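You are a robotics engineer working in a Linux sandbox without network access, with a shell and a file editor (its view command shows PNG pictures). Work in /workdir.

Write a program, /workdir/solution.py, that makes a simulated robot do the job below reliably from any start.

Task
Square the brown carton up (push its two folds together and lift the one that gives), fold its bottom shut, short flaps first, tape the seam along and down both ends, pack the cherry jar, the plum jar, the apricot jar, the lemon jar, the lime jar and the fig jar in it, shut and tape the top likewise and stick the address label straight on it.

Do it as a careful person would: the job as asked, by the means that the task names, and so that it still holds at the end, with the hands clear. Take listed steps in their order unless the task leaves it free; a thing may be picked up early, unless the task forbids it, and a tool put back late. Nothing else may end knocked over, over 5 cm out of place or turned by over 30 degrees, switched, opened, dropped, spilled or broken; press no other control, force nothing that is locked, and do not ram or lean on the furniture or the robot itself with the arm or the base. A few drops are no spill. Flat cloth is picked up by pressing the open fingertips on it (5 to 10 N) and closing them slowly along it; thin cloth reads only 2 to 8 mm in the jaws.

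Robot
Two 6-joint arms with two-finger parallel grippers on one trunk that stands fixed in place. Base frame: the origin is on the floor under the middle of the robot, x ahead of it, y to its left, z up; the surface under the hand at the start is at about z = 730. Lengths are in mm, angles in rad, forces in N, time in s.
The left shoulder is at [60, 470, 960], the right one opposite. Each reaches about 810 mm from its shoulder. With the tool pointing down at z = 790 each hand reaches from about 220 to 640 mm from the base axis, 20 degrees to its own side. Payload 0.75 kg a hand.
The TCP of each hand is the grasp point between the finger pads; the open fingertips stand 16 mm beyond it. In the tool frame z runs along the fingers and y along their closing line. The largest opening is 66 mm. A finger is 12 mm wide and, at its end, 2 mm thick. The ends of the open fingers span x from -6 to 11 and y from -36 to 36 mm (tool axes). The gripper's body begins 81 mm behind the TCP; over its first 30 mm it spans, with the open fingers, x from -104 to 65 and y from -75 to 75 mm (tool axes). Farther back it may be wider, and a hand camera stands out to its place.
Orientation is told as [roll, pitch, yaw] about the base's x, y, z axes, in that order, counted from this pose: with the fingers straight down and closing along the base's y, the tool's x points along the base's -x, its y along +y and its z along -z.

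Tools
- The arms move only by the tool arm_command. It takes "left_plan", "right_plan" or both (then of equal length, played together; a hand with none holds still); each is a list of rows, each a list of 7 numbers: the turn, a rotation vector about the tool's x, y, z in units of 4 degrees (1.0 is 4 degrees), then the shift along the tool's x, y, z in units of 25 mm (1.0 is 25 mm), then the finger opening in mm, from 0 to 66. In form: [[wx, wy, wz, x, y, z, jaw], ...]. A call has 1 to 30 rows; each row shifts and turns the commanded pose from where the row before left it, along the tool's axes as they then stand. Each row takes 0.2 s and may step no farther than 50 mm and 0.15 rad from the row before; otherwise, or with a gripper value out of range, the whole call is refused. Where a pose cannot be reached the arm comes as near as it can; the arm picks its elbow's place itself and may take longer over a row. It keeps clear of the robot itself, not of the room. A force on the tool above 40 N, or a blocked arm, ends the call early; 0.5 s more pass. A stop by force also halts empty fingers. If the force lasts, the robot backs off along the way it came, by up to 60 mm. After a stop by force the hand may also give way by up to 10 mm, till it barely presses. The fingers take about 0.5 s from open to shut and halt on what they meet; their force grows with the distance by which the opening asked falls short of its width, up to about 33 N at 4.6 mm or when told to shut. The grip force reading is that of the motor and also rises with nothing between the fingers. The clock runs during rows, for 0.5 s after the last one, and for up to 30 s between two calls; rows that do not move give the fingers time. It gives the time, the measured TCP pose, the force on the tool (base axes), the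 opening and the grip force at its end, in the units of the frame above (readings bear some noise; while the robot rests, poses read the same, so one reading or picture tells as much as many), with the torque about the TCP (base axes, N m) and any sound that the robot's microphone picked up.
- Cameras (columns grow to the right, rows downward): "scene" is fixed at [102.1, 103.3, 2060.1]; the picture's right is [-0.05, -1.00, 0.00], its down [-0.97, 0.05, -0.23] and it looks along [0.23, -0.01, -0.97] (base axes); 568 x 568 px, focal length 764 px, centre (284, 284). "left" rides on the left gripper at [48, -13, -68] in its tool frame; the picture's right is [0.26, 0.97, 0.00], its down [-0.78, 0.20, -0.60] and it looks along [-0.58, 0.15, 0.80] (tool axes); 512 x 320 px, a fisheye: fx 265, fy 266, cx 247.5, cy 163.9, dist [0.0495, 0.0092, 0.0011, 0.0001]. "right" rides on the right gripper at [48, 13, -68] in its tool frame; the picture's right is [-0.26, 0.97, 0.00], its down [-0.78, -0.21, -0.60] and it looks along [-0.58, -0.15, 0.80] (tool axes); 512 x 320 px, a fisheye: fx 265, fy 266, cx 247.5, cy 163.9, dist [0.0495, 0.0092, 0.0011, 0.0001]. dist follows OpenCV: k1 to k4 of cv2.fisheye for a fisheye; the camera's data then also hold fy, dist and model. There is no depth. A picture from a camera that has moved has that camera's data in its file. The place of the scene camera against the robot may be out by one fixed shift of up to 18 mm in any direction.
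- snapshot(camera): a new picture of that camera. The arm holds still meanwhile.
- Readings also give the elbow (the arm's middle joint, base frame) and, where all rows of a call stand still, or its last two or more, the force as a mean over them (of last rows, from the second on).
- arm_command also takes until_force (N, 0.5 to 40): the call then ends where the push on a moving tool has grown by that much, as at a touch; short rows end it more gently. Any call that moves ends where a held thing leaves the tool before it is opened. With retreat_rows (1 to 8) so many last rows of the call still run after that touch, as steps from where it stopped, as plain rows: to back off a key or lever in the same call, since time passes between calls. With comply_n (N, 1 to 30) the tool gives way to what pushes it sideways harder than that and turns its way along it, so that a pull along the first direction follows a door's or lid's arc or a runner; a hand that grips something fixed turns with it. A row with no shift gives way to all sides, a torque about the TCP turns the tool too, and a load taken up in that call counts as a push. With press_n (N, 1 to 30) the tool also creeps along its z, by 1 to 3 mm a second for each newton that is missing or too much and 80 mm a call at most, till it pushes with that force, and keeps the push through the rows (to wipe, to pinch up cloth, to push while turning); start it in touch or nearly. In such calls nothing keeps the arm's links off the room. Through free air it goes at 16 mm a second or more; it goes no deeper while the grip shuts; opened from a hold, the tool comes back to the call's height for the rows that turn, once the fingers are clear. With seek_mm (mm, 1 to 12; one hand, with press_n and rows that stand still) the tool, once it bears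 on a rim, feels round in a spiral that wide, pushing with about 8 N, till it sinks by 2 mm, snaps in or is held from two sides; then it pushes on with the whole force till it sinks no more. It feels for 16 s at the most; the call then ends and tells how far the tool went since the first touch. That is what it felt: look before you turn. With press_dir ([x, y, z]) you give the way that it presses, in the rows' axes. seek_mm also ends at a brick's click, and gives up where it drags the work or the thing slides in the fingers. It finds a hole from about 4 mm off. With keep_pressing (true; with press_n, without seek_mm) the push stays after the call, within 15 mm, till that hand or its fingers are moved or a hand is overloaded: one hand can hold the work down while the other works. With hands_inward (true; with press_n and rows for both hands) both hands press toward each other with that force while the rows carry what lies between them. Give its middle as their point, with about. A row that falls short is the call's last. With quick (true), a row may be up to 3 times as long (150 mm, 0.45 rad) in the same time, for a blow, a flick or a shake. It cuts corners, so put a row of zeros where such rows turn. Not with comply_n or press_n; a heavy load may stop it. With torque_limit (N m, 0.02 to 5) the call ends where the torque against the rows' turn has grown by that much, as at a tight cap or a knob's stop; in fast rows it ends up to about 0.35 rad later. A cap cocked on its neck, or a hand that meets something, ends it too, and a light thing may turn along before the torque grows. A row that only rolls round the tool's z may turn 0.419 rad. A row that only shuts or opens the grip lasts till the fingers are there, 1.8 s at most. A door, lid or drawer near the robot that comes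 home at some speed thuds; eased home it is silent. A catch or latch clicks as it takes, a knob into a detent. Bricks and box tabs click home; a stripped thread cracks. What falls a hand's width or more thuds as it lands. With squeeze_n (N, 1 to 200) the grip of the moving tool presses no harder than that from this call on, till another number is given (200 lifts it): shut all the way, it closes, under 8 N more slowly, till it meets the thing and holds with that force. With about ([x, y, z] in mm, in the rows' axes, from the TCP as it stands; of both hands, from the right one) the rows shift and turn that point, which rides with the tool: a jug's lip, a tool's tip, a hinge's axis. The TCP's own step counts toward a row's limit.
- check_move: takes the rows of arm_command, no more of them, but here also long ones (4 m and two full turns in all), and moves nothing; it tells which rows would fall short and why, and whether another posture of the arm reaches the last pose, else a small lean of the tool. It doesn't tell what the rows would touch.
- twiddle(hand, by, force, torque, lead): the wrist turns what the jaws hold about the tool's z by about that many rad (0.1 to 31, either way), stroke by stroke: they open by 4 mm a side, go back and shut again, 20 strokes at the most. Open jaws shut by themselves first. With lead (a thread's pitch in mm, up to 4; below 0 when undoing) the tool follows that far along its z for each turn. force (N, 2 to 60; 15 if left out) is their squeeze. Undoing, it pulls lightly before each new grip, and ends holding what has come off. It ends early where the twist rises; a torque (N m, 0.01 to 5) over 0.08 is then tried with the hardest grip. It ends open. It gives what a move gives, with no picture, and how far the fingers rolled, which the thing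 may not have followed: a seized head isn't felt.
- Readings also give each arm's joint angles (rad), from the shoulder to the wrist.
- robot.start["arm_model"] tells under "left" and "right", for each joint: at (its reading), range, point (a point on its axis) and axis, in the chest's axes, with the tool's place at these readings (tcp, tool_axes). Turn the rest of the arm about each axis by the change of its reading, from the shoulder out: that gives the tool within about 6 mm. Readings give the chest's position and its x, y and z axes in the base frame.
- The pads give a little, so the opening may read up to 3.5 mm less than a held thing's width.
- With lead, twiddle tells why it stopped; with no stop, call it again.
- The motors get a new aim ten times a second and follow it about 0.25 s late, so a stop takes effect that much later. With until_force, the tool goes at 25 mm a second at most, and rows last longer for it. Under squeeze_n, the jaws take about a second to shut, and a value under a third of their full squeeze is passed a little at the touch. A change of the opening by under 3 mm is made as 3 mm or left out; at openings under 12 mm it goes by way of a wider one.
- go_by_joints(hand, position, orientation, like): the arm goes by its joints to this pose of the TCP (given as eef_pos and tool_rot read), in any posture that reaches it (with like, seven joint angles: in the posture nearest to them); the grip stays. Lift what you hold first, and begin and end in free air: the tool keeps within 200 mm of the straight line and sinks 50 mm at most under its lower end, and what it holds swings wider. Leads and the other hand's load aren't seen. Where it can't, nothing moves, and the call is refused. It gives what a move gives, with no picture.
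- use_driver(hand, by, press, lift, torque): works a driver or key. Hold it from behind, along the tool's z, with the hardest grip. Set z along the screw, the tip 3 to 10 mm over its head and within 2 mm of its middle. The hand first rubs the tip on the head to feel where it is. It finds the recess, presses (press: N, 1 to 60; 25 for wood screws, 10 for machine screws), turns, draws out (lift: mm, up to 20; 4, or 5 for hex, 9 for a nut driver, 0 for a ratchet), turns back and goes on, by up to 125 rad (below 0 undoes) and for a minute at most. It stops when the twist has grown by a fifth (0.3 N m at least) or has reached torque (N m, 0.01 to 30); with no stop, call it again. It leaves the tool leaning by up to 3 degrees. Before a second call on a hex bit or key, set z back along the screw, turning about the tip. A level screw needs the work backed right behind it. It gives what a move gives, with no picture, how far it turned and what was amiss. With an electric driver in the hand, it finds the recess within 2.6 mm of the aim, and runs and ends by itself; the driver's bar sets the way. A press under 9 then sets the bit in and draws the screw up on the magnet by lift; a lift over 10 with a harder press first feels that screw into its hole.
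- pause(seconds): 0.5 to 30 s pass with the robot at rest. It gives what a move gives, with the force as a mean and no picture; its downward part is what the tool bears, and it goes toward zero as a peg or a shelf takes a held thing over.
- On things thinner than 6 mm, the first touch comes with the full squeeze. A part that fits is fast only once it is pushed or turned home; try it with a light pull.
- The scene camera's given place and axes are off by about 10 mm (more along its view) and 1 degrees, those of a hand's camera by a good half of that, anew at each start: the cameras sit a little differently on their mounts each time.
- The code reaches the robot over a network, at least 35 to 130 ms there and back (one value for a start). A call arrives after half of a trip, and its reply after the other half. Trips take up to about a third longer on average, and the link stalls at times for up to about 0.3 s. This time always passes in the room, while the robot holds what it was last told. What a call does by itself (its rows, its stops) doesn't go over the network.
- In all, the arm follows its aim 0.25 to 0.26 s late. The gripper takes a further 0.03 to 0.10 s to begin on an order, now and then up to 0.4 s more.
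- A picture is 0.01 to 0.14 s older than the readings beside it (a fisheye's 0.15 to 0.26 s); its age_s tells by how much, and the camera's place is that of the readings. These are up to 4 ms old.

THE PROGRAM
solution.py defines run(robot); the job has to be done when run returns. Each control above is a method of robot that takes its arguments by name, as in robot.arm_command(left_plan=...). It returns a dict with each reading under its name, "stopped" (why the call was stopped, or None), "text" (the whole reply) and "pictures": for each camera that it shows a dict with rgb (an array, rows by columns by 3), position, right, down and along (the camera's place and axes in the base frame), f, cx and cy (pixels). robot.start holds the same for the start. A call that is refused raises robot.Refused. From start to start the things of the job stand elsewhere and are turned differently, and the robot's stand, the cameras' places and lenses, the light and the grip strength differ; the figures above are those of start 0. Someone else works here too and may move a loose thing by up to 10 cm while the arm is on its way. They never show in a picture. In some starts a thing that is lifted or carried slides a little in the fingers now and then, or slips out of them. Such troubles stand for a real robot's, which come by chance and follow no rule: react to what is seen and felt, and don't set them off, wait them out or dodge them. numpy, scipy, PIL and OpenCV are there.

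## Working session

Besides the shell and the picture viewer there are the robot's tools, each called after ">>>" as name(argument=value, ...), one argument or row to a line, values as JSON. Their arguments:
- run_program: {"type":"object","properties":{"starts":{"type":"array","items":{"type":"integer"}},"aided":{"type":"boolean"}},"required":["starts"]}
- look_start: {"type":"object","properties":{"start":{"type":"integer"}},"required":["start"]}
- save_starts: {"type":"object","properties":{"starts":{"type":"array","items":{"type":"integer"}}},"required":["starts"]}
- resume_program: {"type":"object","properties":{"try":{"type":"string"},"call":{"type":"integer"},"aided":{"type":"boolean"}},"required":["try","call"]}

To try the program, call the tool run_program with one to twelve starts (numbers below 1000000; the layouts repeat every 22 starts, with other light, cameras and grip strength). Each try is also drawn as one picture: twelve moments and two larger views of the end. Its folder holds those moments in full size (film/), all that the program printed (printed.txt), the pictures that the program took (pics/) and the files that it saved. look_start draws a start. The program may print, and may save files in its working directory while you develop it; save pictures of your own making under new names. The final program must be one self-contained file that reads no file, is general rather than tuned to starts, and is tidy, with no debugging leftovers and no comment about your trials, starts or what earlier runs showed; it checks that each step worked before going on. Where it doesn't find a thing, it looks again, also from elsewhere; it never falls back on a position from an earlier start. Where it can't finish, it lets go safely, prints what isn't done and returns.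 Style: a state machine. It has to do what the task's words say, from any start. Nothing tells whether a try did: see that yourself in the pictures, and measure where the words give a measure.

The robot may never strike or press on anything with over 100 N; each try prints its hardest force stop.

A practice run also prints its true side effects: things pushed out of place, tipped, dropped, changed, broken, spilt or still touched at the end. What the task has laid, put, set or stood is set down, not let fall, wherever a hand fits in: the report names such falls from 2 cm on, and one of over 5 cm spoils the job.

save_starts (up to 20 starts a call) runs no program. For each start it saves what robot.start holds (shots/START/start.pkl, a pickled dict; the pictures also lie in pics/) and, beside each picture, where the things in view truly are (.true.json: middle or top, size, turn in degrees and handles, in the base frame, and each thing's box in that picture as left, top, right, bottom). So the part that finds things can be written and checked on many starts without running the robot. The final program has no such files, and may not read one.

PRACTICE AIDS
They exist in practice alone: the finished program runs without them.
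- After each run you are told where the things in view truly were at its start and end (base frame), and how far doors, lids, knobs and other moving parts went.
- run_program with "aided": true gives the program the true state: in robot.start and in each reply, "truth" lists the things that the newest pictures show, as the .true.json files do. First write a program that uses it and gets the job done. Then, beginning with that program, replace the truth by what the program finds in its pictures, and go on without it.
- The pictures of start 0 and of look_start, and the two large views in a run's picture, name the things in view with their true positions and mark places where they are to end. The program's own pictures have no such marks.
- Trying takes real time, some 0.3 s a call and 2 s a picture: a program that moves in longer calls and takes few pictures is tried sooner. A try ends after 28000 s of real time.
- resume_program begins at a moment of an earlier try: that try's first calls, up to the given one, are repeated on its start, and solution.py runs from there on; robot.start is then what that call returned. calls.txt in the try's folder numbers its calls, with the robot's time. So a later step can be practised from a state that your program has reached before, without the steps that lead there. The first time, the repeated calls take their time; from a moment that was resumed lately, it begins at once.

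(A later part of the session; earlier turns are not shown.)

```bash
cd /workdir && sed -n 1,380p src/f_job.py
```

```text
# ---------------------------------------------------------------- the job

SURVEY = {'left': [(0.3, 0.7, 0.8, 0.1, 1.8, -1.3), (0.6, 0.9, 0.6, 1.0, 1.6, 0.7), (0.8, 0.1, 2.1, 1.5, 0.5, 0.0),
                   (1.1, 0.3, 1.7, -0.2, 0.6, -0.9), (1.4, 0.8, 0.8, -0.6, 1.6, 0.2)],
          'right': [(1.5, 0.8, 0.9, -1.1, 1.7, -1.4), (1.3, 0.5, 1.4, -0.6, 1.8, 0.1), (1.0, -0.1, 2.3, -1.0, 0.5, -0.7),
                    (0.6, 0.0, 2.0, 1.1, 0.5, 0.0), (0.4, 0.5, 1.2, 0.2, 1.6, -1.2)]}
FLAT_PLACE = pose([392, 135, TABLE + 2.6], turn(Z, -12))  # the middle of the flat carton where both arms can square it
OPENED_PLACE = pose([384, 156, TABLE], turn(Z, -12))
FOLD_PLACE = (350, 115, 48)  # x, y and yaw at which both arms can fold the flaps of the standing carton
TAPE_PLACE, DRAG = (337, 45, 37), (7, 6, 3)  # dragged by a flap, the carton stays that much behind the hand
FLIP_PLACE = (385, 90, 12)
PACK_PLACE = (344, 2, 44)
SHUT_PLACE = (365, 42, 38)
OPEN_CARTON = Standing(*PACK_PLACE, 0, -44, -44, -44, -44, rim=UPRIGHT, slack=8)
SWEEP = [vec(x, y, LID_LEVEL) for x, y in ((460, 590), (520, 300), (520, 0), (500, -250), (300, -200), (300, 300))]
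TRIES = {'make_room': 16, 'slide': 8, 'square': 8, 'crease': 5, 'draw_near': 8, 'spread': 6, 'pack': 24, 'recover': 12,
         'return_jar': 6, 'pick_up': 6, 'fetch_gun': 6, 'return_gun': 6}


def near_place(p, *places, room=52):
    """Whether a jar at p stands too near to the standing carton at one of the places."""
    offsets = [np.abs((p - (x, y, 0)) @ turn(Z, yaw))[:2] for x, y, yaw in places]
    return any(np.linalg.norm(np.maximum(offset - (LONG / 2, SHORT / 2), 0)) < room for offset in offsets)


def in_the_way(p, flat):
    """Whether a jar at p stands where the carton or the hands will have to be, with the flat carton's middle at flat."""
    for t in (0, 0.3, 0.6, 1):
        a, b, _ = apply(inv(blend(flat, FLAT_PLACE, t)), p)
        if abs(a) < 160 and abs(b) < 209 or t == 1 and abs(a) < 50 and abs(b) < 285:
            return True
    return near_place(p, FOLD_PLACE, TAPE_PLACE, FLIP_PLACE, PACK_PLACE)


JAR_IN_HAND = vec(2, 0, 4)
# Places in the carton: along, across and the floor's height; then the hand's heading and lean that keep it off the walls.
SLOTS = [(0, 29, 3, 232, -6), (0, -29, 3, 52, -6), (64, 33, 7, 224, -14), (64, -33, 7, 136, -14), (-64, 33, 7, -44, -14), (-64, -33, 7, 44, -14)]


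def jar_hold(lid, yaw, lean):
    """The pose in which a hand holds a jar by its top, leaning toward the heading yaw."""
    R = aim(leaning(level(yaw), lean), level(yaw + 90))
    return pose(lid - 9 * Z - R @ JAR_IN_HAND, R)


def ways_down(holds, blocks):
    """The clear ways down to these poses of the hand."""
    paths = [[shifted(backed(T, 40), 55 * Z), shifted(backed(T, 40), 25 * Z), backed(T, 30), T] for T in holds]
    return [path for path in paths if is_clear(path, blocks)]


def jar_paths(lid, lean, blocks):
    """The clear ways down to a jar's place with the hand leaning so."""
    return ways_down([jar_hold(lid, yaw, lean) for yaw in range(0, 360, 15)], blocks)


# Holds in the frame of a lying jar: those in which it can be stood up, and those, across it or by its ends, in which it can only be moved.
RIGHTING = [jar_hold(0 * Z, 180 * (lean < 0), lean) for lean in (52, -42, 62, -32)]
MOVING = [jar_hold(0 * Z, 180 * (lean < 0), lean) for lean in (90, -90, 105, -105, 75, -75, 120, -120, 135, -135)]
MOVING += [pose(-JAR_HEIGHT / 2 * Z, aim(level(lean), end * Z)) @ pose(-JAR_IN_HAND) for lean in (0, 15, -15, 30, -30, 45, -45) for end in (1, -1)]


def slot_paths(carton, side, slot):
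    """The ways down to a place in the carton; the hand may come leaning, for more reach."""
    u, v, floor, yaw, lean = slot
    lid = apply(carton.T, [u, v, 0]) * (1, 1, 0) + (LID_LEVEL + floor + 1) * Z
    T, axis = jar_hold(lid, carton.yaw + yaw, lean), cross(lid - shoulder(side), Z)
    return [[shifted(about(lid, axis, tilt) @ T, 175 * Z), shifted(about(lid, axis, tilt / 3) @ T, 115 * Z), shifted(T, 60 * Z), T]
            for tilt in (0, 12, 24)]


# The stages of squaring: the carton's opening, how far each hand is inside its fold, the hands' leans,
# how far each is up the slanting wall, and how far the left one is off the table.
SQUARING = [(32, 3, 3, (32, 30), 0, 148, 5), (55, 3, 3, (42, 38), 0, 146, 8), (70, 1, 3, (52, 45), 12, 143, 8),
            (84, -2, -2, (62, 45), 42, 141), (100, 0, 0, (68, 45), 55, 140), (120, 0, 0, (70, 45), 60, 140)]


class Folds:
    """The hands at the two folds of the lying carton.

    On the table each leans such that the edge of its inner fingertip is as high as the middle of its fold.
    """

    def __init__(self, carton, gap):
        self.carton, self.gap, self.raised = carton, gap, dict.fromkeys(SIDE, 0)
        self.edges = {'left': vec(0, -2, 16), 'right': vec(0, gap / 2 + 2, 16)}

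    def hands(self, opening, left_in, right_in, leans=(30, 28), left_up=0, right_up=150, lift=0, tilt=0):
        frame = blend(self.carton.T, OPENED_PLACE, np.clip((opening - max(self.carton.opening, 30)) / 45, 0, 1))
        wall = vec(0, -cos(opening), sin(opening))
        left = (105 - left_in) * Y + left_up * wall + (2 + lift) * Z
        right = apply(about(left, X, -tilt), (right_in - 105) * Y + right_up * wall + (self.gap + 4) * sin(28) * Z)
        return {side: frame @ pose(point + self.raised[side] * Z, turn(X, -SIDE[side] * lean) @ DOWN) @ pose(-self.edges[side])
                for side, point, lean in zip(SIDE, (left, right), leans)}

    def squeeze(self, left, right):
        return {'left': -left * self.carton.T[:3, 1], 'right': right * self.carton.T[:3, 1]}

    def span(self, rig):
        return np.linalg.norm(np.subtract(*[apply(rig[side].at, edge) for side, edge in self.edges.items()]))


class Job:
    """The state machine. Each state is a method that does one step, checks it, and gives the name of the next state."""

    def __init__(self, robot):
        self.rig, self.visits = Traveller(robot), Counter()
        self.scene = self.carton = self.label = None
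        self.jars, self.packed = {}, {}  # the lids on the table, and those in the carton in its frame
        self.seams, self.sealed, self.gun_dropped, self.laid = 0, False, False, False
        self.carried = self.missing = self.gun_home = self.gun_grip = self.label_hand = None

    def work(self):
        state = 'survey'
        while state != 'done':
            self.visits[state, self.seams] += 1
            self.tries = self.visits[state, self.seams] - 1
            if self.tries >= TRIES.get(state, 4):
                return self.give_up(state)
            try:
                state = self.step(state)
            except (Trouble, ValueError) as trouble:
                print(f'{state}: {trouble}')
                state = 'recover'
        print('The carton is packed, taped and labelled.')

    def step(self, state):
        return getattr(self, state)()

    def next_state(self):
        """What is to be done next, going by how the carton was last seen."""
        carton = self.carton
        if self.missing in self.jars:
            return 'pick_up'
        if isinstance(carton, Lying):
            return 'stand' if carton.opening > 64 else 'square' if carton.opening > 8 else 'make_room'
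        short, long = carton.flaps[::2], carton.flaps[1::2]
        if self.sealed:
            return 'fetch_gun'
        if self.seams == 2:
            return 'fetch_label'
        if self.seams == 1 and not carton.upright:
            return 'flip'
        if carton.upright and (self.jars or max(short) < 68) and not carton.stands_at(PACK_PLACE, 25, 10):
            return 'draw_near'
        if carton.upright and self.jars:
            return 'spread' if max(carton.flaps) > -26 else 'pack'
        if min(long) > 20 or carton.upright and long[0] > 25:
            return 'fetch_gun' if min(long) > 42 else 'press_long'
        if min(short) < 68:
            return 'crease' if min(short) < 11 and not carton.upright else 'fold_short'
        if carton.upright:
            return 'fold_over' if long[0] > -22 and carton.stands_at(SHUT_PLACE, 20, 7) else 'raise_long'
        return 'fold_long' if long[1] < 20 else 'fold_last'

    def recover(self):
        """Draw both hands back from what they touch, put back what they carry, and look."""
        rig = self.rig
        rig.call('pause', seconds=1.0)
        for side, arm in rig.arms.items():
            if len(rig.loads[side]) and arm.gap < 12:
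                self.gun_dropped |= self.gun_grip is not None
                rig.loads[side], self.carried, self.gun_grip = (), None, None
            if apart(arm.sent, arm.told)[0] > 50:
                arm.restart()
            holding = len(rig.loads[side]) or self.label_hand and self.label_hand[0] == side
            arm.goal, arm.trim, arm.bearing = arm.q, np.zeros(6), np.zeros(3)
            with suppress(Stopped):
                rig.play({side: [arm.goal]}, None if holding else min(arm.gap + 14, 66), NO_PUSH, hold=1)
        for side, arm in rig.arms.items():
            if side == 'left' and self.gun_grip is not None:
                rig.back_off(side, 20 * Z + 15 * unit((apply(arm.at, self.gun_grip[:3, 3]) - self.carton.T[:3, 3]) * (1, 1, 0)))
            elif np.abs(arm.q - PARK).max() > 0.2:
                rig.back_off(side, 50 * Z if arm.at[2, 2] < -0.93 else -75 * arm.at[:3, 2])
        if self.carried or self.label_hand or self.gun_grip is not None:
            return 'return_jar' if self.carried else 'lay_label' if self.label_hand else 'return_gun'
        if self.sealed and not self.gun_dropped:
            return 'check_tape'
        if self.label is None or self.laid:
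            return 'smooth_label' if self.laid else 'survey'
        self.look(self.carton, *self.carton.hinges)
        return self.next_state()

    def give_up(self, state):
        rig = self.rig
        for side, arm in rig.arms.items():
            try:
                if len(rig.loads[side]):
                    rig.call('arm_command', until_force=12, **{side + '_plan': [[0, 0, 0, *(-0.5 * arm.told[2, :3]).tolist(), 0]] * 30})
                    arm.restart()
                    rig.grip(side, 66, hold=2)
                    rig.loads[side] = ()
                    rig.back_off(side, 30 * Z)
                rig.park(side)
            except Trouble as trouble:
                print(f'The {side} hand stays where it is: {trouble}')
        missing = ['tape the bottom'] * (self.seams < 1) + [f'pack the {name} jar' for name in JARS if name not in self.packed]
        print(f"Stopped at '{state}'. Not done: " + ', '.join(missing + ['tape the top'] * (self.seams < 2) + ['stick the label on']))

    # ------------------------------------------------------------ looking

    def survey(self):
        """Calibrate the arms and the cameras on the jars' lids, and find the things."""
        rig = self.rig
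        for side in SIDE:
            rig.go_by_joints(side, PARK)
        pictures = [rig.picture('scene')]
        for left, right in zip(SURVEY['left'], SURVEY['right']):
            rig.travel(66, left=vec(*left) + 0.07 * self.tries, right=vec(*right) + 0.07 * self.tries)
            pictures += [rig.picture(side) for side in SIDE]
        rig.park()
        self.jars = calibrate(rig, pictures)
        for arm in rig.arms.values():
            arm.goal = arm.q
        self.look(spot_carton(pictures, Lying(*FLAT_PLACE[:2, 3], 0, 2)))
        for name in JARS:
            if name not in self.jars:
                self.jars[name] = self.find_jar(name)
        self.find_label()
        return self.next_state()

    def glance(self):
        self.rig.park()
        self.scene = self.rig.picture('scene')
        return self.scene

    def expect(self, carton):
        self.carton = carton
        self.rig.blocks['carton'] = carton.block()

    def lids(self):
        return {**self.jars, **{name: apply(self.carton.T, p) for name, p in self.packed.items()}}

    def look(self, expected, *hinges):
        """Find the carton with all three cameras: as expected but for some hinges, or else anywhere, or as it was before."""
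        before = self.carton or expected
        self.expect(expected)
        pictures = [*self.rig.peek(middle_of(expected)), self.glance()]
        clutter = [lid + JAR_SHAPE for name, lid in self.lids().items() if name in self.jars or min(expected.flaps) < 0]
        fits = [fit_carton(pictures, expected, hinges, clutter)]
        if fits[0][1] < 0.8:
            fits += [fit_carton(pictures, spot_carton(pictures, guess), guess.hinges, clutter) for guess in (expected, before)]
        carton, agreement = max(fits, key=lambda fit: fit[1])
        self.note(f'agreement {[round(float(fit[1]), 2) for fit in fits]}')
        if agreement < 0.62:
            raise Trouble('the carton does not look as it should')
        self.expect(carton)
        return pictures

    def search(self, spot, thing, targets):
        """Spot a thing in the hands' pictures of one of the targets; None among them stands for the scene camera's picture."""
        for target in targets:
            for picture in [self.glance()] if target is None else self.rig.peek(target):
                found = spot(picture)
                if found is not None:
                    self.rig.park()
                    return found
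        raise Trouble(f'the {thing} is not to be seen')

    def find_label(self):
        self.label = self.search(spot_label, 'label', [None, *([] if self.label is None else [self.label[:3, 3]]), *SWEEP[::-1]])
        self.rig.blocks['feeder'] = feeder_blocks(self.label)[0]

    # ------------------------------------------------------------ handling jars

    def spot_jar(self, picture, name):
        """Where a picture shows a jar: at its old place or, if it has been moved, where no other one is known to be."""
        old, others = self.jars.get(name), [p for other, p in self.lids().items() if other != name]
        lid = old is not None and trace_lid(picture, old)
        if lid and lid_misfit(lid[1], name) < 1.5:
            return lid[0]
        strays = [(lid_misfit(colour, name) + (0 if old is None else np.linalg.norm(p - old) / 300), p) for p, colour in find_lids(picture)
                  if lid_misfit(colour, name) < 1 and all(np.linalg.norm(p - known) > 25 for known in others)]
        return min(strays, key=lambda stray: stray[0], default=(0, None))[1]

    def find_jar(self, name):
        self.missing = name
        lid = self.search(lambda picture: self.spot_jar(picture, name), f'{name} jar', [self.jars.get(name, SWEEP[2]), *SWEEP, None])
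        self.missing = None
        return lid

    def obstacles(self, name, carton=None):
        """What a hand must keep off when it takes the named jar."""
        jars = [Block(pose(p - 40 * Z), [0, 0, 20], JAR_RADIUS + 2) for other, p in self.jars.items() if other != name]
        return [*(carton or self.carton).parts, *feeder_blocks(self.label), *jars]

    def holds(self, lid, blocks):
        """The hands and leans with which a jar can be taken from a place."""
        ways = [(lean, jar_paths(lid, lean, blocks)) for lean in (12, -14, 28, -28, 42, -42)]
        for least in (0.2, 0.07):
            holds = [(side, lean) for lean, paths in ways for side in ('right', 'left') if self.rig.can(side, paths, least)]
            if holds:
                return holds
        return []

    def stays_in_reach(self, lid):
        """Whether a jar can still be taken from a place when the carton stands open."""
        return bool(self.holds(lid, [*OPEN_CARTON.parts, *feeder_blocks(self.label)]))

    def follow_jars(self):
        """Take a closer look at each jar that the scene camera no longer sees in its old place."""
        for name, old in self.jars.items():
            place = self.spot_jar(self.scene, name)
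            if place is not None and 8 < np.linalg.norm(place - old) < 150:
                self.jars[name] = self.find_jar(name)

    def go_over_jar(self, name, side, lean):
        """Bring a hand over a jar and make sure that it is still there. Gives the hand's way down, or None."""
        rig, old = self.rig, self.jars[name]
        rig.park(other(side))
        path, = rig.begin(66, **{side: jar_paths(old, lean, self.obstacles(name))})
        rig.move(**{side: path[1]}, mm=20)
        seen = self.spot_jar(rig.picture(side), name)
        self.jars[name] = self.find_jar(name) if seen is None else seen
        shift = self.jars[name] - old
        if np.linalg.norm(shift) > 12:
            return None
        if seen is None:
            rig.begin(66, **{side: [path]})
            rig.move(**{side: path[1]}, mm=20)
        return [shifted(T, shift) for T in path]

    def take_jar(self, name, side, lean):
        """Lift a jar; False if it turns out to stand elsewhere."""
        path = self.go_over_jar(name, side, lean)
        if path:
            self.lift_jar(name, side, path)
        return bool(path)

    def lift_jar(self, name, side, path):
        rig = self.rig
        rig.move(**{side: path[2:]}, mm=16, hold=1)
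        self.note('at jar')
        rig.grip(side, 0, hold=2)
        rig.loads[side], self.carried = [[0, 0, 17, 30]], (side, path)
        rig.move(**{side: path[-2::-1]}, mm=20)
        self.note('lifted')
        if rig[side].gap < 38:
            raise Trouble(f'the {name} jar is not in the hand')

    def set_jar(self, side, path, jaw):
        rig = self.rig
        rig.move(**{side: path[1:-1]}, mm=20)
        rig.settle(side, within=2.5)
        rig.move(**{side: path[-1]}, mm=12, hold=1)
        self.note('jar down')
        held = rig[side].gap > 38
        rig.grip(side, jaw, hold=1)
        rig.loads[side], self.carried = (), None
        rig.move(**{side: path[-2::-1]}, mm=22)
        if not held:
            raise Trouble('the jar has slipped out of the hand')

    def return_jar(self):
        side, path = self.carried
        self.rig.park(other(side))
        self.set_jar(side, *self.rig.begin(**{side: [path]}), jaw=62)
        self.look(self.carton)
        return self.next_state()

    def spots_for(self, name):
        """The free spots on the table, from those near a jar on."""
        spots = [spot for spot in bare_spots(self.scene) if all(np.linalg.norm(spot - p) > (25 if other == name else 70) for other, p in self.jars.items())]
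        return sorted(spots, key=lambda spot: np.linalg.norm(spot - self.jars[name]))

    def move_jar(self, name, *wishes):
        """Stand a jar on the nearest free spot that meets the first wish that can be met; False if there is none."""
        rig, blocks = self.rig, self.obstacles(name)
        holds = self.holds(self.jars[name], blocks)
        spots = self.spots_for(name)
        for spot in (spot for wish in wishes for spot in spots if holds and wish(spot)):
            for side, lean in holds:
                paths = jar_paths(spot, lean, blocks)
                if rig.can(side, paths, 0.2):
                    if self.take_jar(name, side, lean):
                        self.set_jar(side, *rig.begin(**{side: paths}), jaw=62)
                        self.jars[name] = spot
                    return True
```

```bash
cd /workdir && sed -n 380,730p src/f_job.py
```

```text
                    return True
        return False

    def find_fallen(self, name):
        rig, pictures = self.rig, [*self.rig.peek(self.jars[name]), self.glance()]
        clutter = [*self.carton.plates(Z), *[lid + JAR_SHAPE for other, lid in self.jars.items() if other != name]]
        jar = spot_fallen(pictures, name, self.jars[name], clutter)
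        if jar is not None:
            jar = spot_fallen(pictures + rig.peek(jar[:3, 3], 190, (-5, 8, 20, 32)), name, jar[:3, 3], clutter)
        if jar is None:
            raise Trouble(f'the {name} jar does not lie near its old place')
        return jar

    def ways_to_pick_up(self, jar, holds, blocks):
        """The hands and holds with which a lying jar can be taken, each with its way down."""
        ways = ((side, hold, path) for hold in holds for path in ways_down([jar @ hold], blocks) for side in ('right', 'left'))
        return (way for way in ways if self.rig.best(way[0], way[2]) > 0.07)

    def set_right(self, name, jar, upright):
        """Stand a lying jar on a free spot, or lay it there such that it can be stood up; False if no hand can."""
        rig, blocks = self.rig, self.obstacles(name)
        for (side, hold, path), spot in product(self.ways_to_pick_up(jar, RIGHTING if upright else MOVING, blocks), self.spots_for(name)[:120:3]):
            places = [pose(spot, turn(Z, yaw)) if upright else fallen_pose(*spot[:2], yaw) for yaw in range(0, 360, 20)]
            onward = ways_down([place @ hold for place in places if upright or any(self.ways_to_pick_up(place, RIGHTING[:1], blocks))], blocks)
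            if rig.can(side, onward, 0.12):
                rig.park(other(side))
                rig.begin(66, **{side: [path]})
                rig.move(**{side: path[1:3]}, mm=20)
                rig.settle(side, within=2.5)
                self.lift_jar(name, side, path)
                self.set_jar(side, *rig.begin(**{side: onward}), jaw=66)
                self.jars[name] = spot
                return True
        return False

    def pick_up(self):
        """Stand a jar up again that has fallen on its side."""
        name, self.missing = self.missing, None
        jar = self.find_fallen(name)
        self.note(f'fallen {np.round(apply(jar, -23 * Z))} {heading(jar[:3, 2]):.0f} {getattr(self.rig, "recent", {}).get(name + " jar")}')
        self.jars[name], self.missing = vec(*jar[:2, 3], LID_LEVEL), name
        if self.set_right(name, jar, upright=True):
            self.missing = None
        elif not self.set_right(name, jar, upright=False):
            return self.drag_away(name, lambda blocks: any(self.ways_to_pick_up(jar, RIGHTING + MOVING, blocks)))
        self.look(self.carton)
        return self.next_state()

    def clear_away(self, hinders):
        """Move one jar that hinders, or that would be out of reach for packing; False if none can or need be moved."""
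        self.follow_jars()
        for name, p in sorted(self.jars.items(), key=lambda jar: jar[1][1]):
            if hinders(p) or not self.stays_in_reach(p):
                wishes = [lambda spot: not hinders(spot) and self.way_to_pack(name, spot, OPEN_CARTON, SLOTS[2:]),
                          lambda spot: not hinders(spot) and self.stays_in_reach(spot),
                          lambda spot: hinders(p) and not hinders(spot)]
                if self.move_jar(name, *wishes):
                    self.glance()
                    return True
        return False

    def make_room(self):
        flat = self.carton.middle
        if self.clear_away(lambda p: in_the_way(p, flat)):
            return 'make_room'
        distance, angle = apart(flat, FLAT_PLACE)
        return 'square' if distance < 22 and angle < 7 else 'slide'

    # ------------------------------------------------------------ setting the carton up

    def slide_paths(self, side, spot, goal):
        """A hand's ways as it presses on the flat carton, so far left of its middle, and takes it to the goal."""
        s, paths = SIDE[side], []
        for swing, lean in product((0, -30, 30), (5, 18, 30)):
            press = tip([0, spot, 8 - s], turn(Z, swing) @ aim(leaning(-s * Y, lean), -X))
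            path = [blend(self.carton.middle, goal, t) @ press for t in (0, 0.5, 1)]
            paths.append([shifted(path[0], 60 * Z), *path, shifted(path[-1], 50 * Z)])
        return self.rig.prefer(side, paths)

    def slide(self):
        """Bring the flat carton to where it is squared. Where not both hands reach, the left one first drags it by its leading side."""
        rig, flat, goal = self.rig, self.carton.middle, FLAT_PLACE
        choices = {side: self.slide_paths(side, 135 * s, goal) for side, s in SIDE.items()}
        if not all(rig.can(side, paths, 0.15) for side, paths in choices.items()):
            goal = blend(flat, FLAT_PLACE, 0.65)
            choices = {'left': self.slide_paths('left', math.copysign(60, (inv(flat) @ goal)[1, 3]), goal)}
        paths = dict(zip(choices, rig.begin(50, **choices)))
        rig.move(**{side: shifted(path[1], 6 * Z) for side, path in paths.items()}, mm=18)
        rig.move(**{side: [path[1]] * 2 for side, path in paths.items()}, push=-7 * Z)
        self.note('pressed')
        rig.move(**{side: path[2:4] for side, path in paths.items()}, mm=12, deg=3, hold=1)
        self.note('slid')
        rig.move(**{side: path[4] for side, path in paths.items()}, mm=20, push=NO_PUSH)
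        self.look(Lying(*apply(goal, 75 * Y)[:2], heading(goal[:3, 0]), 2))
        return self.next_state()

    def square(self):
        """Push the folds together, lift the one that gives, and bend the walls well past square so that they stay."""
        rig, folds = self.rig, Folds(self.carton, (12, 10, 14)[self.tries % 3])
        stages = [stage for stage in SQUARING if stage[0] > self.carton.opening + 4]
        outside = folds.hands(0, -14, -12) if self.carton.opening < 8 else folds.hands(self.carton.opening, -18, -18, stages[0][3], 0, 146, 8)
        rig.begin({'left': 0, 'right': folds.gap},
                  **{side: [[shifted(T, 60 * Z), T, *[folds.hands(*stage)[side] for stage in stages]]] for side, T in outside.items()})
        rig.move(**{side: shifted(T, 6 * Z) for side, T in outside.items()}, mm=15, hold=1)
        if self.carton.opening < 8:
            self.buckle(folds)
        for stage in stages:
            rig.move(**folds.hands(*stage), mm=9, deg=4, push=folds.squeeze(11, 11) if stage[0] < 60 else NO_PUSH)
            self.note(f'{stage[0]} {folds.span(rig):.0f}')
        left, right, across = rig['left'].aimed, rig['right'].aimed, OPENED_PLACE[:3, 1]
        rig.move(left=[shifted(left, 22 * across + 10 * Z), shifted(left, 90 * across + 110 * Z)], mm=25)
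        rig.move(right=shifted(right, 30 * across - 35 * Z), mm=8, hold=10)
        self.note('135')
        rig.move(right=[shifted(right, b * across + z * Z) for b, z in ((20, -5), (-10, 30), (-50, 70), (-100, 110))], mm=10)
        self.look(Lying(*OPENED_PLACE[:2, 3], heading(OPENED_PLACE[:3, 0]), 88), *Lying.hinges)
        return self.next_state()

    def buckle(self, folds):
        """The flat carton gives only to a push between its two layers, so the hands first feel for the table."""
        rig = self.rig
        left_depth, right_depth = rig.touch_down(*SIDE)
        folds.raised.update(left=7.5 - left_depth, right=6 - right_depth)
        self.note('down')
        rig.move(left=[folds.hands(0, -14, -12, lift=3)['left'], folds.hands(0, -7, -12)['left']], mm=8, hold=1)
        rig.settle('left', within=0.8)
        self.note('near')
        rig.move(left=folds.hands(0, 20, -12)['left'], mm=5, hold=1)
        self.note('touch')
        rig.move(**{side: [T] * 3 for side, T in folds.hands(0, 16, -12).items()}, push=folds.squeeze(14, 10))
        flat = folds.span(rig)
        self.note(f'squeezed {flat:.0f}')
        rig.move(**folds.hands(0, 16, -12, tilt=11), mm=12, hold=1)
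        self.note(f'lifted {folds.span(rig):.0f}')
        for force, lift in ((19, 2.5), (22, 4.5), (25, 6.5)):
            if flat - folds.span(rig) < 10:
                rig.move(left=[folds.hands(0, 24, -12, lift=lift)['left']] * 3, push=folds.squeeze(force, 0), hold=1)
                self.note(f'pushed {force} {folds.span(rig):.0f}')
        if flat - folds.span(rig) < 10:
            rig.move(**{side: [T] * 2 for side, T in folds.hands(0, 8, -12, lift=2).items()}, mm=6, push=NO_PUSH)
            raise Trouble('the carton does not give')

    def stand(self):
        """Take the upper bottom flap and stand the carton on its top end."""
        rig, lying = self.rig, self.carton
        start, yaw = lying.middle[:3, 3], lying.values[2]

        def hand(t):
            a = 90 * t
            middle = start + (FOLD_PLACE - start) * t * t
            middle[2] = TABLE + 76 * cos(a) + 131 * sin(a) + 22 * min(1, 3 * t)
            tube = pose(middle, turn(Z, yaw + (FOLD_PLACE[2] - 90 - yaw) * t * t) @ turn(Y, a))
            pitch = turn(Y, 19 - 17 * t)
            return tube @ pose([-113, lying.slope[1] / 2, 74.5], aim(pitch @ level(-8), pitch @ Z))

        path = [hand(t) for t in np.linspace(0, 1, 13)]
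        path[0], path[1] = shifted(path[0], 13 * Z), shifted(path[1], 5 * Z)
        rig.begin(45, left=[[backed(path[0], 45), *path]])
        rig.move(left=path[0], mm=15, hold=1)
        self.pinch('left')
        rig.move(left=path[1:], mm=18, deg=4)
        self.note('turned')
        rig.move(left=shifted(path[-1], -24 * Z), mm=8, hold=1)
        self.note('set')
        rig.grip('left', 45, hold=1)
        rig.move(left=shifted(path[-1], 30 * Z) @ pose(0 * Z, turn(X, -18)), mm=20)
        self.look(Standing(*FOLD_PLACE, 0, 0, 0, 0, 0, rim=BOTTOM_UP))
        return self.next_state()

    def pinch(self, side, least=0.6):
        self.rig.grip(side, 0, hold=2)
        self.note(f'pinched {self.rig[side].gap}')
        if self.rig[side].gap < least:
            raise Trouble(f'the {side} fingers have shut on nothing')

    # ------------------------------------------------------------ folding an end shut

    def flap_paths(self, i, place, angles):
        carton = self.carton
        flaps = [carton.flap(i), *[(carton if carton.upright else place).flap(i, a) for a in (carton.flaps[i], *angles)], place.flap(i)]
        path = [flap @ pose(60 * Z, DOWN) for flap in flaps]
        return either_roll([backed(path[0], 55), *path, backed(path[-1], 55)])

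    def bend_flap(self, i, place, angles=(), side='left'):
        """Take a flap by its edge, and bend it through the angles while the carton goes to its place."""
        rig = self.rig
        path, = rig.begin(40, **{side: self.flap_paths(i, place, angles)})
        rig.move(**{side: path[1]}, mm=20, hold=1)
        self.pinch(side)
        rig.move(**{side: path[2:-1]}, mm=12, deg=4, hold=1)
        rig.grip(side, 40, hold=1)
        rig.move(**{side: path[-1]}, mm=25)
        self.look(place, 4 + i)
        return self.next_state()

    def crease(self):
        """Bend a short flap in between the long ones, where it keeps the carton square."""
        carton = self.carton
        i = next(i for i in SHORT_FLAPS if carton.flaps[i] < 11)
        return self.bend_flap(i, Standing(*FOLD_PLACE, carton.skew / 2, *carton.flaps, rim=BOTTOM_UP).folded({i: 21}), (16, 32, 48, 35))

    def fingertip(self, i, angle, lean, along=0.0, out=47.0):
        """The pose in which shut fingers bear on the outside of a flap that is at this angle, so far along and out from its hinge."""
        inward = -self.carton.flap(i, 0)[:3, 1]
        return tip(apply(self.carton.flap(i, angle), [along, 0, out]), aim(leaning(inward, lean), cross(Z, inward)))

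    def push_paths(self, side, i, start, last, rest, leans, along=0.0):
        """A fingertip's ways as it comes down outside a flap, pushes it in, lets it come back gently and leaves it."""
        angles, paths = (*np.linspace(max(start - 25, -35), last, 10), *np.linspace(last, rest - 22, 5)), []
        hinge = self.carton.flap(i, 0)
        sideways = math.copysign(1, cross(hinge[:3, 1], Z) @ (shoulder(side) - hinge[:3, 3]))
        for steeper, swing in ((0, 0), (10, 0), (20, 0), (10, 15), (20, 15), (20, 28), (30, 28)):
            path = [self.fingertip(i, a, np.interp(last - a, (10, 45), leans[::-1]) - steeper, along) for a in angles]
            path = [about(apply(T, 16 * Z), hinge[:3, 1], sideways * swing) @ T for T in path]
            outside = shifted(path[0], max(FLAP * sin(-start) - 10, 0) * hinge[:3, 1])
            paths.append([shifted(outside, 50 * Z), outside, *path, shifted(path[-1], 80 * Z)])
        return self.rig.prefer(side, paths)

    def push_pair(self, flaps, last, rest, leans):
        """Push two opposite flaps in at once, so that the carton stays put."""
        rig = self.rig
        left, right = rig.begin(0, **{side: self.push_paths(side, i, self.carton.flaps[i], last, rest, leans) for side, i in zip(SIDE, flaps)})
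        for part, mm, rows in ((slice(1, 2), 20, 0), (slice(2, 12), 10, 15), (slice(12, 17), 7, 0), (slice(17, 18), 25, 0)):
            rig.move(left=left[part], right=right[part], mm=mm, hold=rows)
            self.note('pair')
        self.look(self.carton.folded(dict.fromkeys(flaps, rest)), *[4 + i for i in flaps])
        return self.next_state()

    def fold_short(self):
        """Bend the short flaps as far as they go, so that they stay nearly level."""
        return self.push_pair(SHORT_FLAPS, *((136, 78) if self.carton.upright else (150, 82)), (52, 30))

    def raise_long(self):
        return self.bend_flap(1, self.carton.moved(SHUT_PLACE).folded({1: -2}), (-25, -8, 12, 12, -2))

    def fold_over(self):
        """Fold the top's first long flap over the short ones, which the jars keep from being bent far enough to stay level.

        The right hand takes it loosely and so deep that its inner fingertip holds the near short flap down.
        """
        rig, carton = self.rig, self.carton
        stages = [*((a, 0, 5) for a in np.linspace(carton.flaps[1] / 2, 48, 6)), (44, 4, 5), (44, 3, 16), (44, 7, 28)]
        roll = [carton.flap(1, a) @ tip([-46, out, up], aim(leaning(X, 53), Y)) for a, out, up in stages]
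        hold = [self.fingertip(0, a, 25, 10, 33) for a in (45, 110)]
        above = shifted(hold[1], 115 * Z - 10 * carton.u)
        roll, = rig.begin(40, right=either_roll([shifted(backed(roll[0], 70), 12 * Z), shifted(roll[0], 20 * Z), *roll, backed(roll[-1], 85)]))
        rig.move(right=roll[1:3], mm=12, hold=1)
        rig.grip('right', 10, hold=1)
        self.note('caged')
        rig.begin(0, left=[[above, *hold]])
        rig.move(left=hold, mm=15, hold=1)
        self.note('held')
        rig.move(right=roll[3:-4], mm=8, deg=3.5)
        self.note('48')
        rig.move(left=above, mm=20)
        push, = rig.begin(left=self.push_paths('left', 1, 38, 94, 51, (45, 45), 20))
        rig.move(left=push[1:6], mm=15)
        self.note('taken')
        rig.move(right=roll[-4:-2], jaw=18, mm=4, hold=1)
        self.note('loose')
        rig.move(right=roll[-2], jaw=40, mm=8, hold=1)
        self.note('wide')
        rig.move(right=roll[-1], mm=15)
        self.note('out')
        rig.move(left=push[6:12], mm=8, hold=10)
        self.note('down')
        rig.move(left=push[12:17], mm=7)
        rig.move(left=push[17], mm=25)
        self.look(carton.folded({0: 87, 1: 50, 2: 87}), 5)
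        return self.next_state()

    def roll_flap(self, i, angle):
        """The right hand's pose as it holds a long flap by its near end."""
        end = 1 if i == 1 else -1
        return self.carton.flap(i, angle) @ pose([-88 * end, 0, 56], aim(leaning(end * X, 65), -end * Y))

    def fold_long(self):
        """Roll the first long flap in while the other hand keeps the far short flap out of its way."""
        rig, carton = self.rig, self.carton
        roll = [self.roll_flap(3, a) for a in np.linspace(carton.flaps[3], 55, 5)] + [self.roll_flap(3, 72)]
        hold = [self.fingertip(0, a, lean, -10, 53) for a, lean in ((60, 40), (100, 35))]
        rig.begin(40, right=[[backed(roll[0], 60), *roll]])
        rig.move(right=roll[0], mm=15, hold=1)
        self.pinch('right')
        rig.begin(0, left=[[shifted(hold[0], 70 * Z), *hold]])
        rig.move(left=hold, mm=15, hold=1)
        self.note('held')
        rig.move(right=roll[1:-1], mm=8, deg=3.5)
        self.note('55')
        rig.move(left=[shifted(hold[1], 25 * carton.u + 30 * Z), shifted(hold[1], 30 * carton.u + 30 * carton.v + 120 * Z)], mm=20)
        rig.park('left')
        rig.move(right=[roll[-1], self.roll_flap(3, 50)], mm=8, deg=4)
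        self.expect(Standing(*np.add(TAPE_PLACE, DRAG), carton.skew, 85, carton.flaps[1], 85, 31, rim=carton.rim))
        rig.move(right=[self.roll_flap(3, 50), self.roll_flap(3, 43)], mm=12, deg=3, hold=1)
        rig.grip('right', 25, hold=1)
        rig.move(right=backed(rig['right'].aimed, 60), mm=20)
        self.look(self.carton, 7)
        return self.next_state()

    def fold_last(self):
        rig, carton = self.rig, self.carton
        roll = [self.roll_flap(1, a) for a in (*np.linspace(carton.flaps[1], 72, 6), 38)]
        roll, = rig.begin(40, right=either_roll([backed(roll[0], 60), *roll, backed(roll[-1], 60)]))
        rig.move(right=roll[1], mm=15, hold=1)
        self.pinch('right')
        rig.move(right=roll[2:-1], mm=8, deg=4)
        rig.grip('right', 25, hold=1)
        rig.move(right=roll[-1], mm=20)
        self.look(carton.folded({1: 31}), 5)
        return self.next_state()

    def press_long(self):
        return self.push_pair(LONG_FLAPS, 98, 51, (45, 50))

    # ------------------------------------------------------------ taping

    def gun_path(self, gun):
        """From a view of the roll down to the handle; tilting so that the wrist stays bent, and askew where the forearm would be at its end."""
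        for least, askew in product((0.15, 0.07), (0, 3, -3, 6, -6, 9, -9)):
            grasp = gun @ about(GUN_GRASP[:3, 3], Z, askew) @ GUN_GRASP
            path = [shifted(grasp @ pose(0 * Z, turn(Y, tilt)), height * Z - back * gun[:3, 0])
                    for back, height, tilt in ((25, 155, 22), (18, 90, 14), (16, 40, 7), (0, 0, 0))]
            if self.rig.can('left', [path], least):
                return path
        raise Trouble('the tape gun is out of reach')

    def fetch_gun(self):
        rig = self.rig
        rough = self.search(spot_gun, 'tape gun', [None, *SWEEP[::-1]])
        rig.begin(56, left=[self.gun_path(rough)])
        gun = spot_gun(rig.picture('left'))
        self.note('gun', gun)
        if gun is None or apart(gun, rough)[0] > 30:
            raise Trouble('the tape gun has moved')
        path, = rig.begin(left=[self.gun_path(gun)])
        if self.gun_home is None or not self.gun_dropped and apart(self.gun_home[1][-1], path[-1])[0] > 35:
            self.gun_home = rig['left'].goal, path
        rig.move(left=path[1:-1], mm=16)
        rig.settle('left')
        rig.move(left=path[-1], mm=10, hold=1)
        self.note('at handle')
        if apart(rig['left'].at, path[-1])[0] > 14:
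            raise Trouble('the hand does not get down to the handle')
        self.pinch('left', 15)
        self.gun_grip = gun_grip(42)
        rig.loads['left'] = gun_load(self.gun_grip)
        rig.move(left=path[-2::-1], mm=15, hold=3)
        self.feel_gun()
        return 'return_gun' if self.sealed else 'aim_gun'

    def feel_gun(self):
        """See how the gun hangs in the hand; False if the picture does not tell."""
```

```bash
cd /workdir && sed -n 730,1070p src/f_job.py
```

```text
        """See how the gun hangs in the hand; False if the picture does not tell."""
        rig = self.rig
        grip = held_gun(rig.picture('left'), forward('left', rig['left'].q), self.gun_grip)
        self.note('grip', grip)
        if rig['left'].gap < 15:
            raise Trouble('the tape gun has slipped out of the hand')
        if grip is not None:
            self.gun_grip, rig.loads['left'] = grip, gun_load(grip)
        return grip is not None

    def bar(self, u, v, height):
        """The pose in which the right fingers lie across the top of the carton."""
        return self.carton.T @ tip([u + 10, v, 8 + height], turn(Z, -15) @ aim(leaning(Y, 62), X))

    def roller(self, stage):
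        """The left hand's pose and its push at a stage of the roller's way; the gun yields a little in the grip."""
        u, height, slant, along, up = stage
        force, back = vec(along, 0, up), -vec(cos(slant), 0, sin(slant))
        gun = pose([u, -SIDE_YIELD, height + LOW_SAG * (self.carton.upright and max(u, height) < 0)], aim(Y, cross(Y, back)))
        hand = gun @ inv(self.gun_grip)
        torque = cross(gun[:3, 3] - hand[:3, 3], force)[1] / 1000
        return self.carton.T @ about(hand[:3, 3], Y, -GRIP_YIELD * torque) @ hand, -self.carton.T[:3, :3] @ force

    def aim_gun(self):
        self.rig.begin(left=[[self.roller(stage)[0] for part in ROLLER_WAY.values() for stage in part]])
        if not self.feel_gun() and not self.feel_gun():
            raise Trouble('the tape gun does not show in the hand')
        self.note('aimed')
        return 'hold_shut'

    def hold_shut(self):
        rig = self.rig
        path = [self.bar(50, 38, 85), self.bar(50, 38, 55), self.bar(50, 24, 0)]
        rig.begin(30, right=[path])
        rig.move(right=path[1], mm=20)
        rig.move(right=path[2], mm=8, push=-10 * Z)
        rig.move(right=[path[2]] * 3, push=-22 * Z, hold=1)
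        self.note('held')
        shut, agreement = fit_carton([rig.picture('scene')], self.carton.folded({1: 90, 3: 90}), (), [lid + JAR_SHAPE for lid in self.jars.values()])
        self.note(f'refit {agreement:.2f} {np.round(shut.values[:4] - self.carton.values[:4], 1)}')
        if agreement < 0.62:
            raise Trouble('the flaps do not lie shut')
        self.expect(shut.folded(dict(enumerate(self.carton.flaps))))
        return 'tape'

    def roll(self, stages, mm=7, hold=0):
        """Take the roller through the stages. Gives how often the tape was heard to rip off the roll, and to snap."""
        rig = self.rig
        rig.heard.clear()
        for stage in stages:
            hand, push = self.roller(stage)
            rig.move(left=between(rig['left'].aimed, hand, 4), push=push, mm=mm, deg=4, hold=hold)
            self.note(f'{stage[:2]} f{stage[3]:.0f} {dict(rig.heard)}')
        return rig.heard.copy()

    def poise(self, stages):
        """Bring the roller through free air to where it is to land."""
        self.roll(stages, 16)
        self.feel_gun()
        self.roll(stages[-1:], 16)
        self.rig.settle('left')

    def press_roller(self, stage, forces, sound):
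        """At a stage on an end wall, press ever harder till the sound is heard. Gives the force at which it came, or None."""
        for force in forces:
            heard = self.roll([(*stage[:3], math.copysign(force, stage[3]), 0)], hold=2)
            if apart(self.rig['left'].at, self.rig['left'].aimed)[0] > 19:
                raise Trouble('the roller has come off the end wall')
            if heard[sound]:
                return force
        return None

    def tape_wall(self, stages):
        """Roll along an end wall, where the gun yields in the grip by an unknown measure. Gives at how many stages the tape took, and the force."""
        found = [self.press_roller(stages[0], (6, 9, 12, 15), 'rip')]
        force = (found[0] or 12) + 3
        for stage in stages[1:]:
            found.append(self.press_roller(stage, range(force, min(force + (4 if all(found[:2]) and len(found) > 1 else 7), 22), 3), 'rip'))
            force = found[-1] or force
        return sum(map(bool, found)), force

    def tape(self):
        """Roll the tape up the near end, along the seam and down the far end, and cut it there."""
        rig, way = self.rig, ROLLER_WAY
        rig['left'].bearing = self.gun_grip[:3, 3]
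        self.poise(way['to near end'])
        near, _ = self.tape_wall(way['near end'])
        self.poise(way['to top'])
        first = self.roll(way['first half'])
        rig.move(right=self.bar(50, 24, 18), mm=10, push=NO_PUSH)
        rig.move(right=[self.bar(50, -50, 18), self.bar(0, -50, 18)], mm=20)
        rig.move(right=self.bar(0, -50, 0), mm=6, push=-22 * Z, hold=1)
        second = self.roll(way['second half'])
        self.poise(way['to far end'])
        far, force = self.tape_wall(way['far end'])
        cut = any(self.press_roller(stage, (force, force + 3), 'snap') for stage in way['cut'])
        self.roll(way['away'], 16)
        rig['left'].bearing = np.zeros(3)
        rig.move(right=self.bar(0, -50, 70), mm=15, push=NO_PUSH)
        rig.park('right')
        self.sealed = cut and min(near, first['rip'], second['rip'], far) >= 2 and not (first + second)['snap']
        self.note(f'heard {near} {dict(first)} {dict(second)} {far}')
        return 'return_gun'

    def return_gun(self):
        rig, (posture, path) = self.rig, self.gun_home
        rig.park('right')
        rig.travel(left=posture)
        rig.move(left=path[1], mm=15)
        rig.settle('left', within=2.5)
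        with suppress(Stopped):
            rig.move(left=[path[2], shifted(path[3], 2 * Z)], mm=10, hold=1)
        self.note('down')
        if rig['left'].gap < 15:
            raise Trouble('the tape gun has slipped out of the hand')
        rig.grip('left', 56, hold=1)
        rig.loads['left'], self.gun_grip, self.gun_dropped = (), None, False
        rig.move(left=path[-2::-1], mm=25)
        return 'check_tape'

    def check_tape(self):
        self.look(self.carton.folded({1: 90, 3: 90}) if self.sealed else self.carton, 5, 7)
        if self.sealed and min(self.carton.flaps[1::2]) > 78:
            self.seams += 1
        else:
            print('The tape has not taken all along the seam.')
        self.sealed = False
        return self.next_state()

    # ------------------------------------------------------------ turning the carton over and packing it

    def stroke(self, side, quarter, along, swing):
        """A hand's poses as it comes to a long wall, gives the carton a quarter turn toward itself and leaves it.

        The fingertips have a hold on the card only while they are nearly square to it.
        """
        s, start = SIDE[side], self.carton.values[:3]
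        grip = vec(45, 0, -46) if quarter else vec(along, 0, 22)

        def hand(t, lift, half=78):
            a = 90 * (quarter + t)
            x, y, yaw = start + min(a / 90, 1) * (FLIP_PLACE - start)
            height = TABLE + 106 * sin(a) + (131 * cos(a) if a < 90 else -59 * cos(a))
            tube = pose([x, y, height + lift], turn(Z, yaw)) @ pose(-30 * sin(a) * X, turn(Y, -a))
            return tube @ pose(grip, turn(Y, 90 * (quarter + 1))) @ tip(half * s * Y, aim(leaning(-s * Y, 90 + swing * (1 - t) - 7 * t), s * X))

        return [hand(0, 50, 115), hand(0, 0, 98), hand(0, 0), hand(0, 20), *[hand(t, 25) for t in np.linspace(0.125, 1, 8)],
                hand(1, 0 if quarter else 2), hand(1, 2, 98), hand(1, 50, 115)]

    def strokes(self, quarter):
        """Both hands' strokes, at the first place along the walls where they have room."""
        for along in (6, 25, 45, -15)[self.tries:]:
            paths = {side: self.rig.prefer(side, [self.stroke(side, quarter, along, swing) for swing in (0, 5, -5, 10, 15)], 0.07) for side in SIDE}
            if all(self.rig.can(side, paths[side], 0.045) for side in SIDE):
                break
        return paths

    def flip(self):
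        """Press the long walls between both hands and turn the carton over, a quarter turn at a time."""
        rig = self.rig
        for quarter in (0, 1):
            left, right = rig.begin(48, **self.strokes(quarter))
            squeeze = {side: 14 * path[2][:3, 2] for side, path in zip(SIDE, (left, right))}
            rig.move(left=left[1], right=right[1], mm=20)
            rig.move(left=left[2], right=right[2], mm=6)
            rig.move(left=[left[2]] * 3, right=[right[2]] * 3, push=squeeze, hold=1)
            self.note('squeezed')
            rig.move(left=left[3:8], right=right[3:8], mm=10, deg=5)
            self.note('turning')
            rig.move(left=left[8:12], right=right[8:12], mm=10, deg=5)
            self.note('turned')
            with suppress(Stopped):
                rig.move(left=left[12], right=right[12], mm=6, push={side: force / 3 for side, force in squeeze.items()}, hold=1)
            self.note('down')
            rig.move(left=left[13], right=right[13], mm=6, push=NO_PUSH)
            rig.move(left=left[14], right=right[14], mm=20)
            self.note('off')
        self.look(Standing(*FLIP_PLACE, 0, 0, 0, 0, 0, rim=UPRIGHT))
        return self.next_state()

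    def drag(self, place):
        """Drag the open carton to a place by one of its flaps. Gives the next state, or None if no hand can."""
        for i, side in ((1, 'left'), (3, 'right'), (0, 'left'), (2, 'right'), (2, 'left'), (0, 'right')):
            if self.rig.can(side, self.flap_paths(i, place, ()), 0.08):
                return self.bend_flap(i, place, (), side)
        return None

    def draw_near(self):
        """Bring the carton to where both hands reach into it."""
        if self.clear_away(lambda p: near_place(p, *np.linspace(self.carton.values[:3], PACK_PLACE, 3))):
            return 'draw_near'
        places = (self.carton.values[:3] * (1 - share) + share * vec(*PACK_PLACE) for share in (1, 0.5))
        return next(filter(None, (self.drag(self.carton.moved(place)) for place in places)), 'recover')

    def spread(self):
        """Bend two opposite top flaps outward, to make way for the hands."""
        rig, carton, paths = self.rig, self.carton, {}
        flaps = LONG_FLAPS if max(carton.flaps[1::2]) > -26 else SHORT_FLAPS
        for side, i in zip(SIDE, flaps):
            outward = carton.flap(i, 0)[:3, 1]
            R = aim(leaning(-outward, 20), cross(Z, outward))
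            angles = *np.linspace(carton.flaps[i] + 25, -90, 9), -65, -45, -28
            path = [tip(apply(carton.flap(i, a), np.interp(a, (-50, 25), (50, 64)) * Z), R) for a in angles]
            paths[side] = [[shifted(path[0], 50 * Z), *path, shifted(path[-1], 50 * Z)]]
        left, right = rig.begin(60, **paths)
        for part, mm, hold in ((slice(1, 2), 20, 0), (slice(2, 6), 9, 0), (slice(6, 10), 9, 3), (slice(10, 13), 9, 0), (slice(13, 14), 25, 0)):
            rig.move(left=left[part], right=right[part], mm=mm, hold=hold)
            self.note('spread')
        self.look(carton.folded(dict.fromkeys(flaps, -44)), *[4 + i for i in flaps])
        return self.next_state()

    def way_to_pack(self, name, lid, carton, slots):
        """A hand and one of the places in the carton for a jar that stands there, or None."""
        for lean in sorted({slot[-1] for slot in slots}, key=abs):
            paths = jar_paths(lid, lean, self.obstacles(name, carton))
            for side in (side for side in ('right', 'left') if self.rig.can(side, paths, 0.15)):
                for slot in slots:
                    if slot[-1] == lean and self.rig.can(side, slot_paths(carton, side, slot), 0.08):
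                        return side, slot
        return None

    def pack(self):
        """Pack the next jar that can be had, if need be by way of a handier spot."""
        self.follow_jars()
        carton = self.carton
        free = [slot for slot in SLOTS if all(np.linalg.norm(p[:2] - slot[:2]) > 45 for p in self.packed.values())]
        for name in (name for name in JARS if name in self.jars):
            way = self.way_to_pack(name, self.jars[name], carton, free)
            if way:
                side, slot = way
                if self.take_jar(name, side, slot[-1]):
                    self.set_jar(side, *self.rig.begin(**{side: slot_paths(carton, side, slot)}), jaw=55)
                    self.packed[name] = vec(*slot[:2], LID_LEVEL + slot[2] - carton.rim)
                    del self.jars[name]
            if way or self.move_jar(name, lambda spot: self.way_to_pack(name, spot, carton, free)):
                self.look(carton)
                return self.next_state()
        return 'uncover'

    def drag_away(self, name, takeable):
        """Drag the open carton to where the named jar can be taken from among the blocks."""
        shifts = sorted(product((0, -20, 40), (0, 45, -40, 85, 125, 165), (0, -25, 25)), key=lambda shift: np.linalg.norm(np.multiply(shift, (1, 1, 3))))
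        for place in np.add(PACK_PLACE, shifts[1:]) if self.seams == 1 else ():
            if not any(near_place(p, *np.linspace(self.carton.values[:3], place, 3)[1:], room=35) for p in self.jars.values()):
                state = takeable(self.obstacles(name, self.carton.moved(place, slack=10))) and self.drag(self.carton.moved(place))
                if state:
                    return state
        raise Trouble(f'the {name} jar is out of reach')

    def uncover(self):
        name, lid = next(iter(self.jars.items()))
        return self.drag_away(name, lambda blocks: self.holds(lid, blocks))

    # ------------------------------------------------------------ the label

    @property
    def label_place(self):
        """Where the label belongs: lengthwise on the right-hand long flap."""
        return self.carton.T @ pose([0, -34, 1])

    def label_ways(self):
        """The ways to take the label and lay it on: how well the arm follows, the hand, and its hold."""
        blocks, ways = [self.carton.parts[0], feeder_blocks(self.label)[0], LEAFLET], []
        for side in SIDE:
            for hold in label_holds(side):
                paths = peel_path(self.label, hold), lay_path(self.label_place, hold)
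                if is_clear(paths[0], blocks, HAND_BALLS[2:]):
                    ways.append((min(self.rig.best(side, path) for path in paths), side, hold))
        return ways

    def fetch_label(self):
        rig = self.rig
        self.find_label()
        closer = [label for label in (trace_label(picture, self.label) for picture in rig.peek(self.label[:3, 3], 260)) if label is not None]
        self.label = blend(closer[0], closer[-1], 0.5) if closer else self.label
        self.note(f'label {len(closer)}', self.label)
        _, side, hold = max(self.label_ways(), key=lambda way: way[0])
        rig.park(other(side))
        path, = rig.begin(24, **{side: [peel_path(self.label, hold)]})
        rig.move(**{side: path[1]}, mm=20)
        rig.settle(side)
        rig.move(**{side: path[2]}, mm=8, hold=1)
        self.pinch(side, 0)
        self.label_hand = side, hold
        rig.move(**{side: path[3]}, mm=6)
        self.note('peeling')
        rig.move(**{side: path[4:]}, mm=8)
        self.note('peeled')
        return 'lay_label'

    def press_label(self, side, count):
        """Press on so many spots of the label, and stay on the last. The fingertips would drag the label if they slid. Gives the way off."""
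        rig = self.rig
        path, = rig.begin(40, **{side: rig.prefer(side, touch_paths(side, self.label_place))})
        for touch in path[1:count + 1]:
            lift = max((touch - rig[side].aimed)[2, 3] + 12, 0)
            rig.move(**{side: [shifted(rig[side].aimed, lift * Z), shifted(touch, 12 * Z)]}, mm=15, push=NO_PUSH)
            rig.move(**{side: [touch] * 2}, mm=6, push=-8 * Z, hold=1)
            self.note('pressed')
        return {side: [shifted(path[count], 20 * Z), path[-1]]}

    def on_feeder(self, picture):
        label = spot_label(picture)
        return label is not None and apart(label, self.label)[0] < 110

    def lay_label(self):
        """One hand lays the label down. The other presses it on, and holds it there while the first one lets go of its sticky end."""
        rig, (side, hold) = self.rig, self.label_hand
        rig.park(other(side))
        path, = rig.begin(**{side: [lay_path(self.label_place, hold)]})
        self.label_hand = None
        if self.on_feeder(rig.picture('scene')):
            raise Trouble('the label is still on its feeder')
        self.laid = True
        rig.move(**{side: path[1:-1]}, mm=8, hold=1)
        self.note('laid')
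        way_off = self.press_label(other(side), 4)
        rig.grip(side, 14, hold=1)
        rig.move(**{side: path[-1]}, mm=8)
        self.note('out')
        rig.move(**{side: shifted(backed(path[-1], 30), 50 * Z)}, mm=30)
        rig.move(**way_off, mm=30, push=NO_PUSH)
        return 'smooth_label'

    def smooth_label(self):
        self.rig.park('right')
        self.rig.move(**self.press_label('left', 6), mm=30, push=NO_PUSH)
        return 'check_label'

    def check_label(self):
        place = self.label_place
        traced = [trace_label(picture, place) for picture in (*self.rig.peek(place[:3, 3], 300), self.glance())]
        self.note(f'label {[None if label is None else np.round(apart(label, place), 1).tolist() for label in traced]}')
        if any(label is not None and apart(label, place)[1] < 8 for label in traced):
            return 'done'
        self.laid = not self.on_feeder(self.scene)
        raise Trouble('the label does not lie straight on the carton')


def run(robot):
    Job(robot).work()
```

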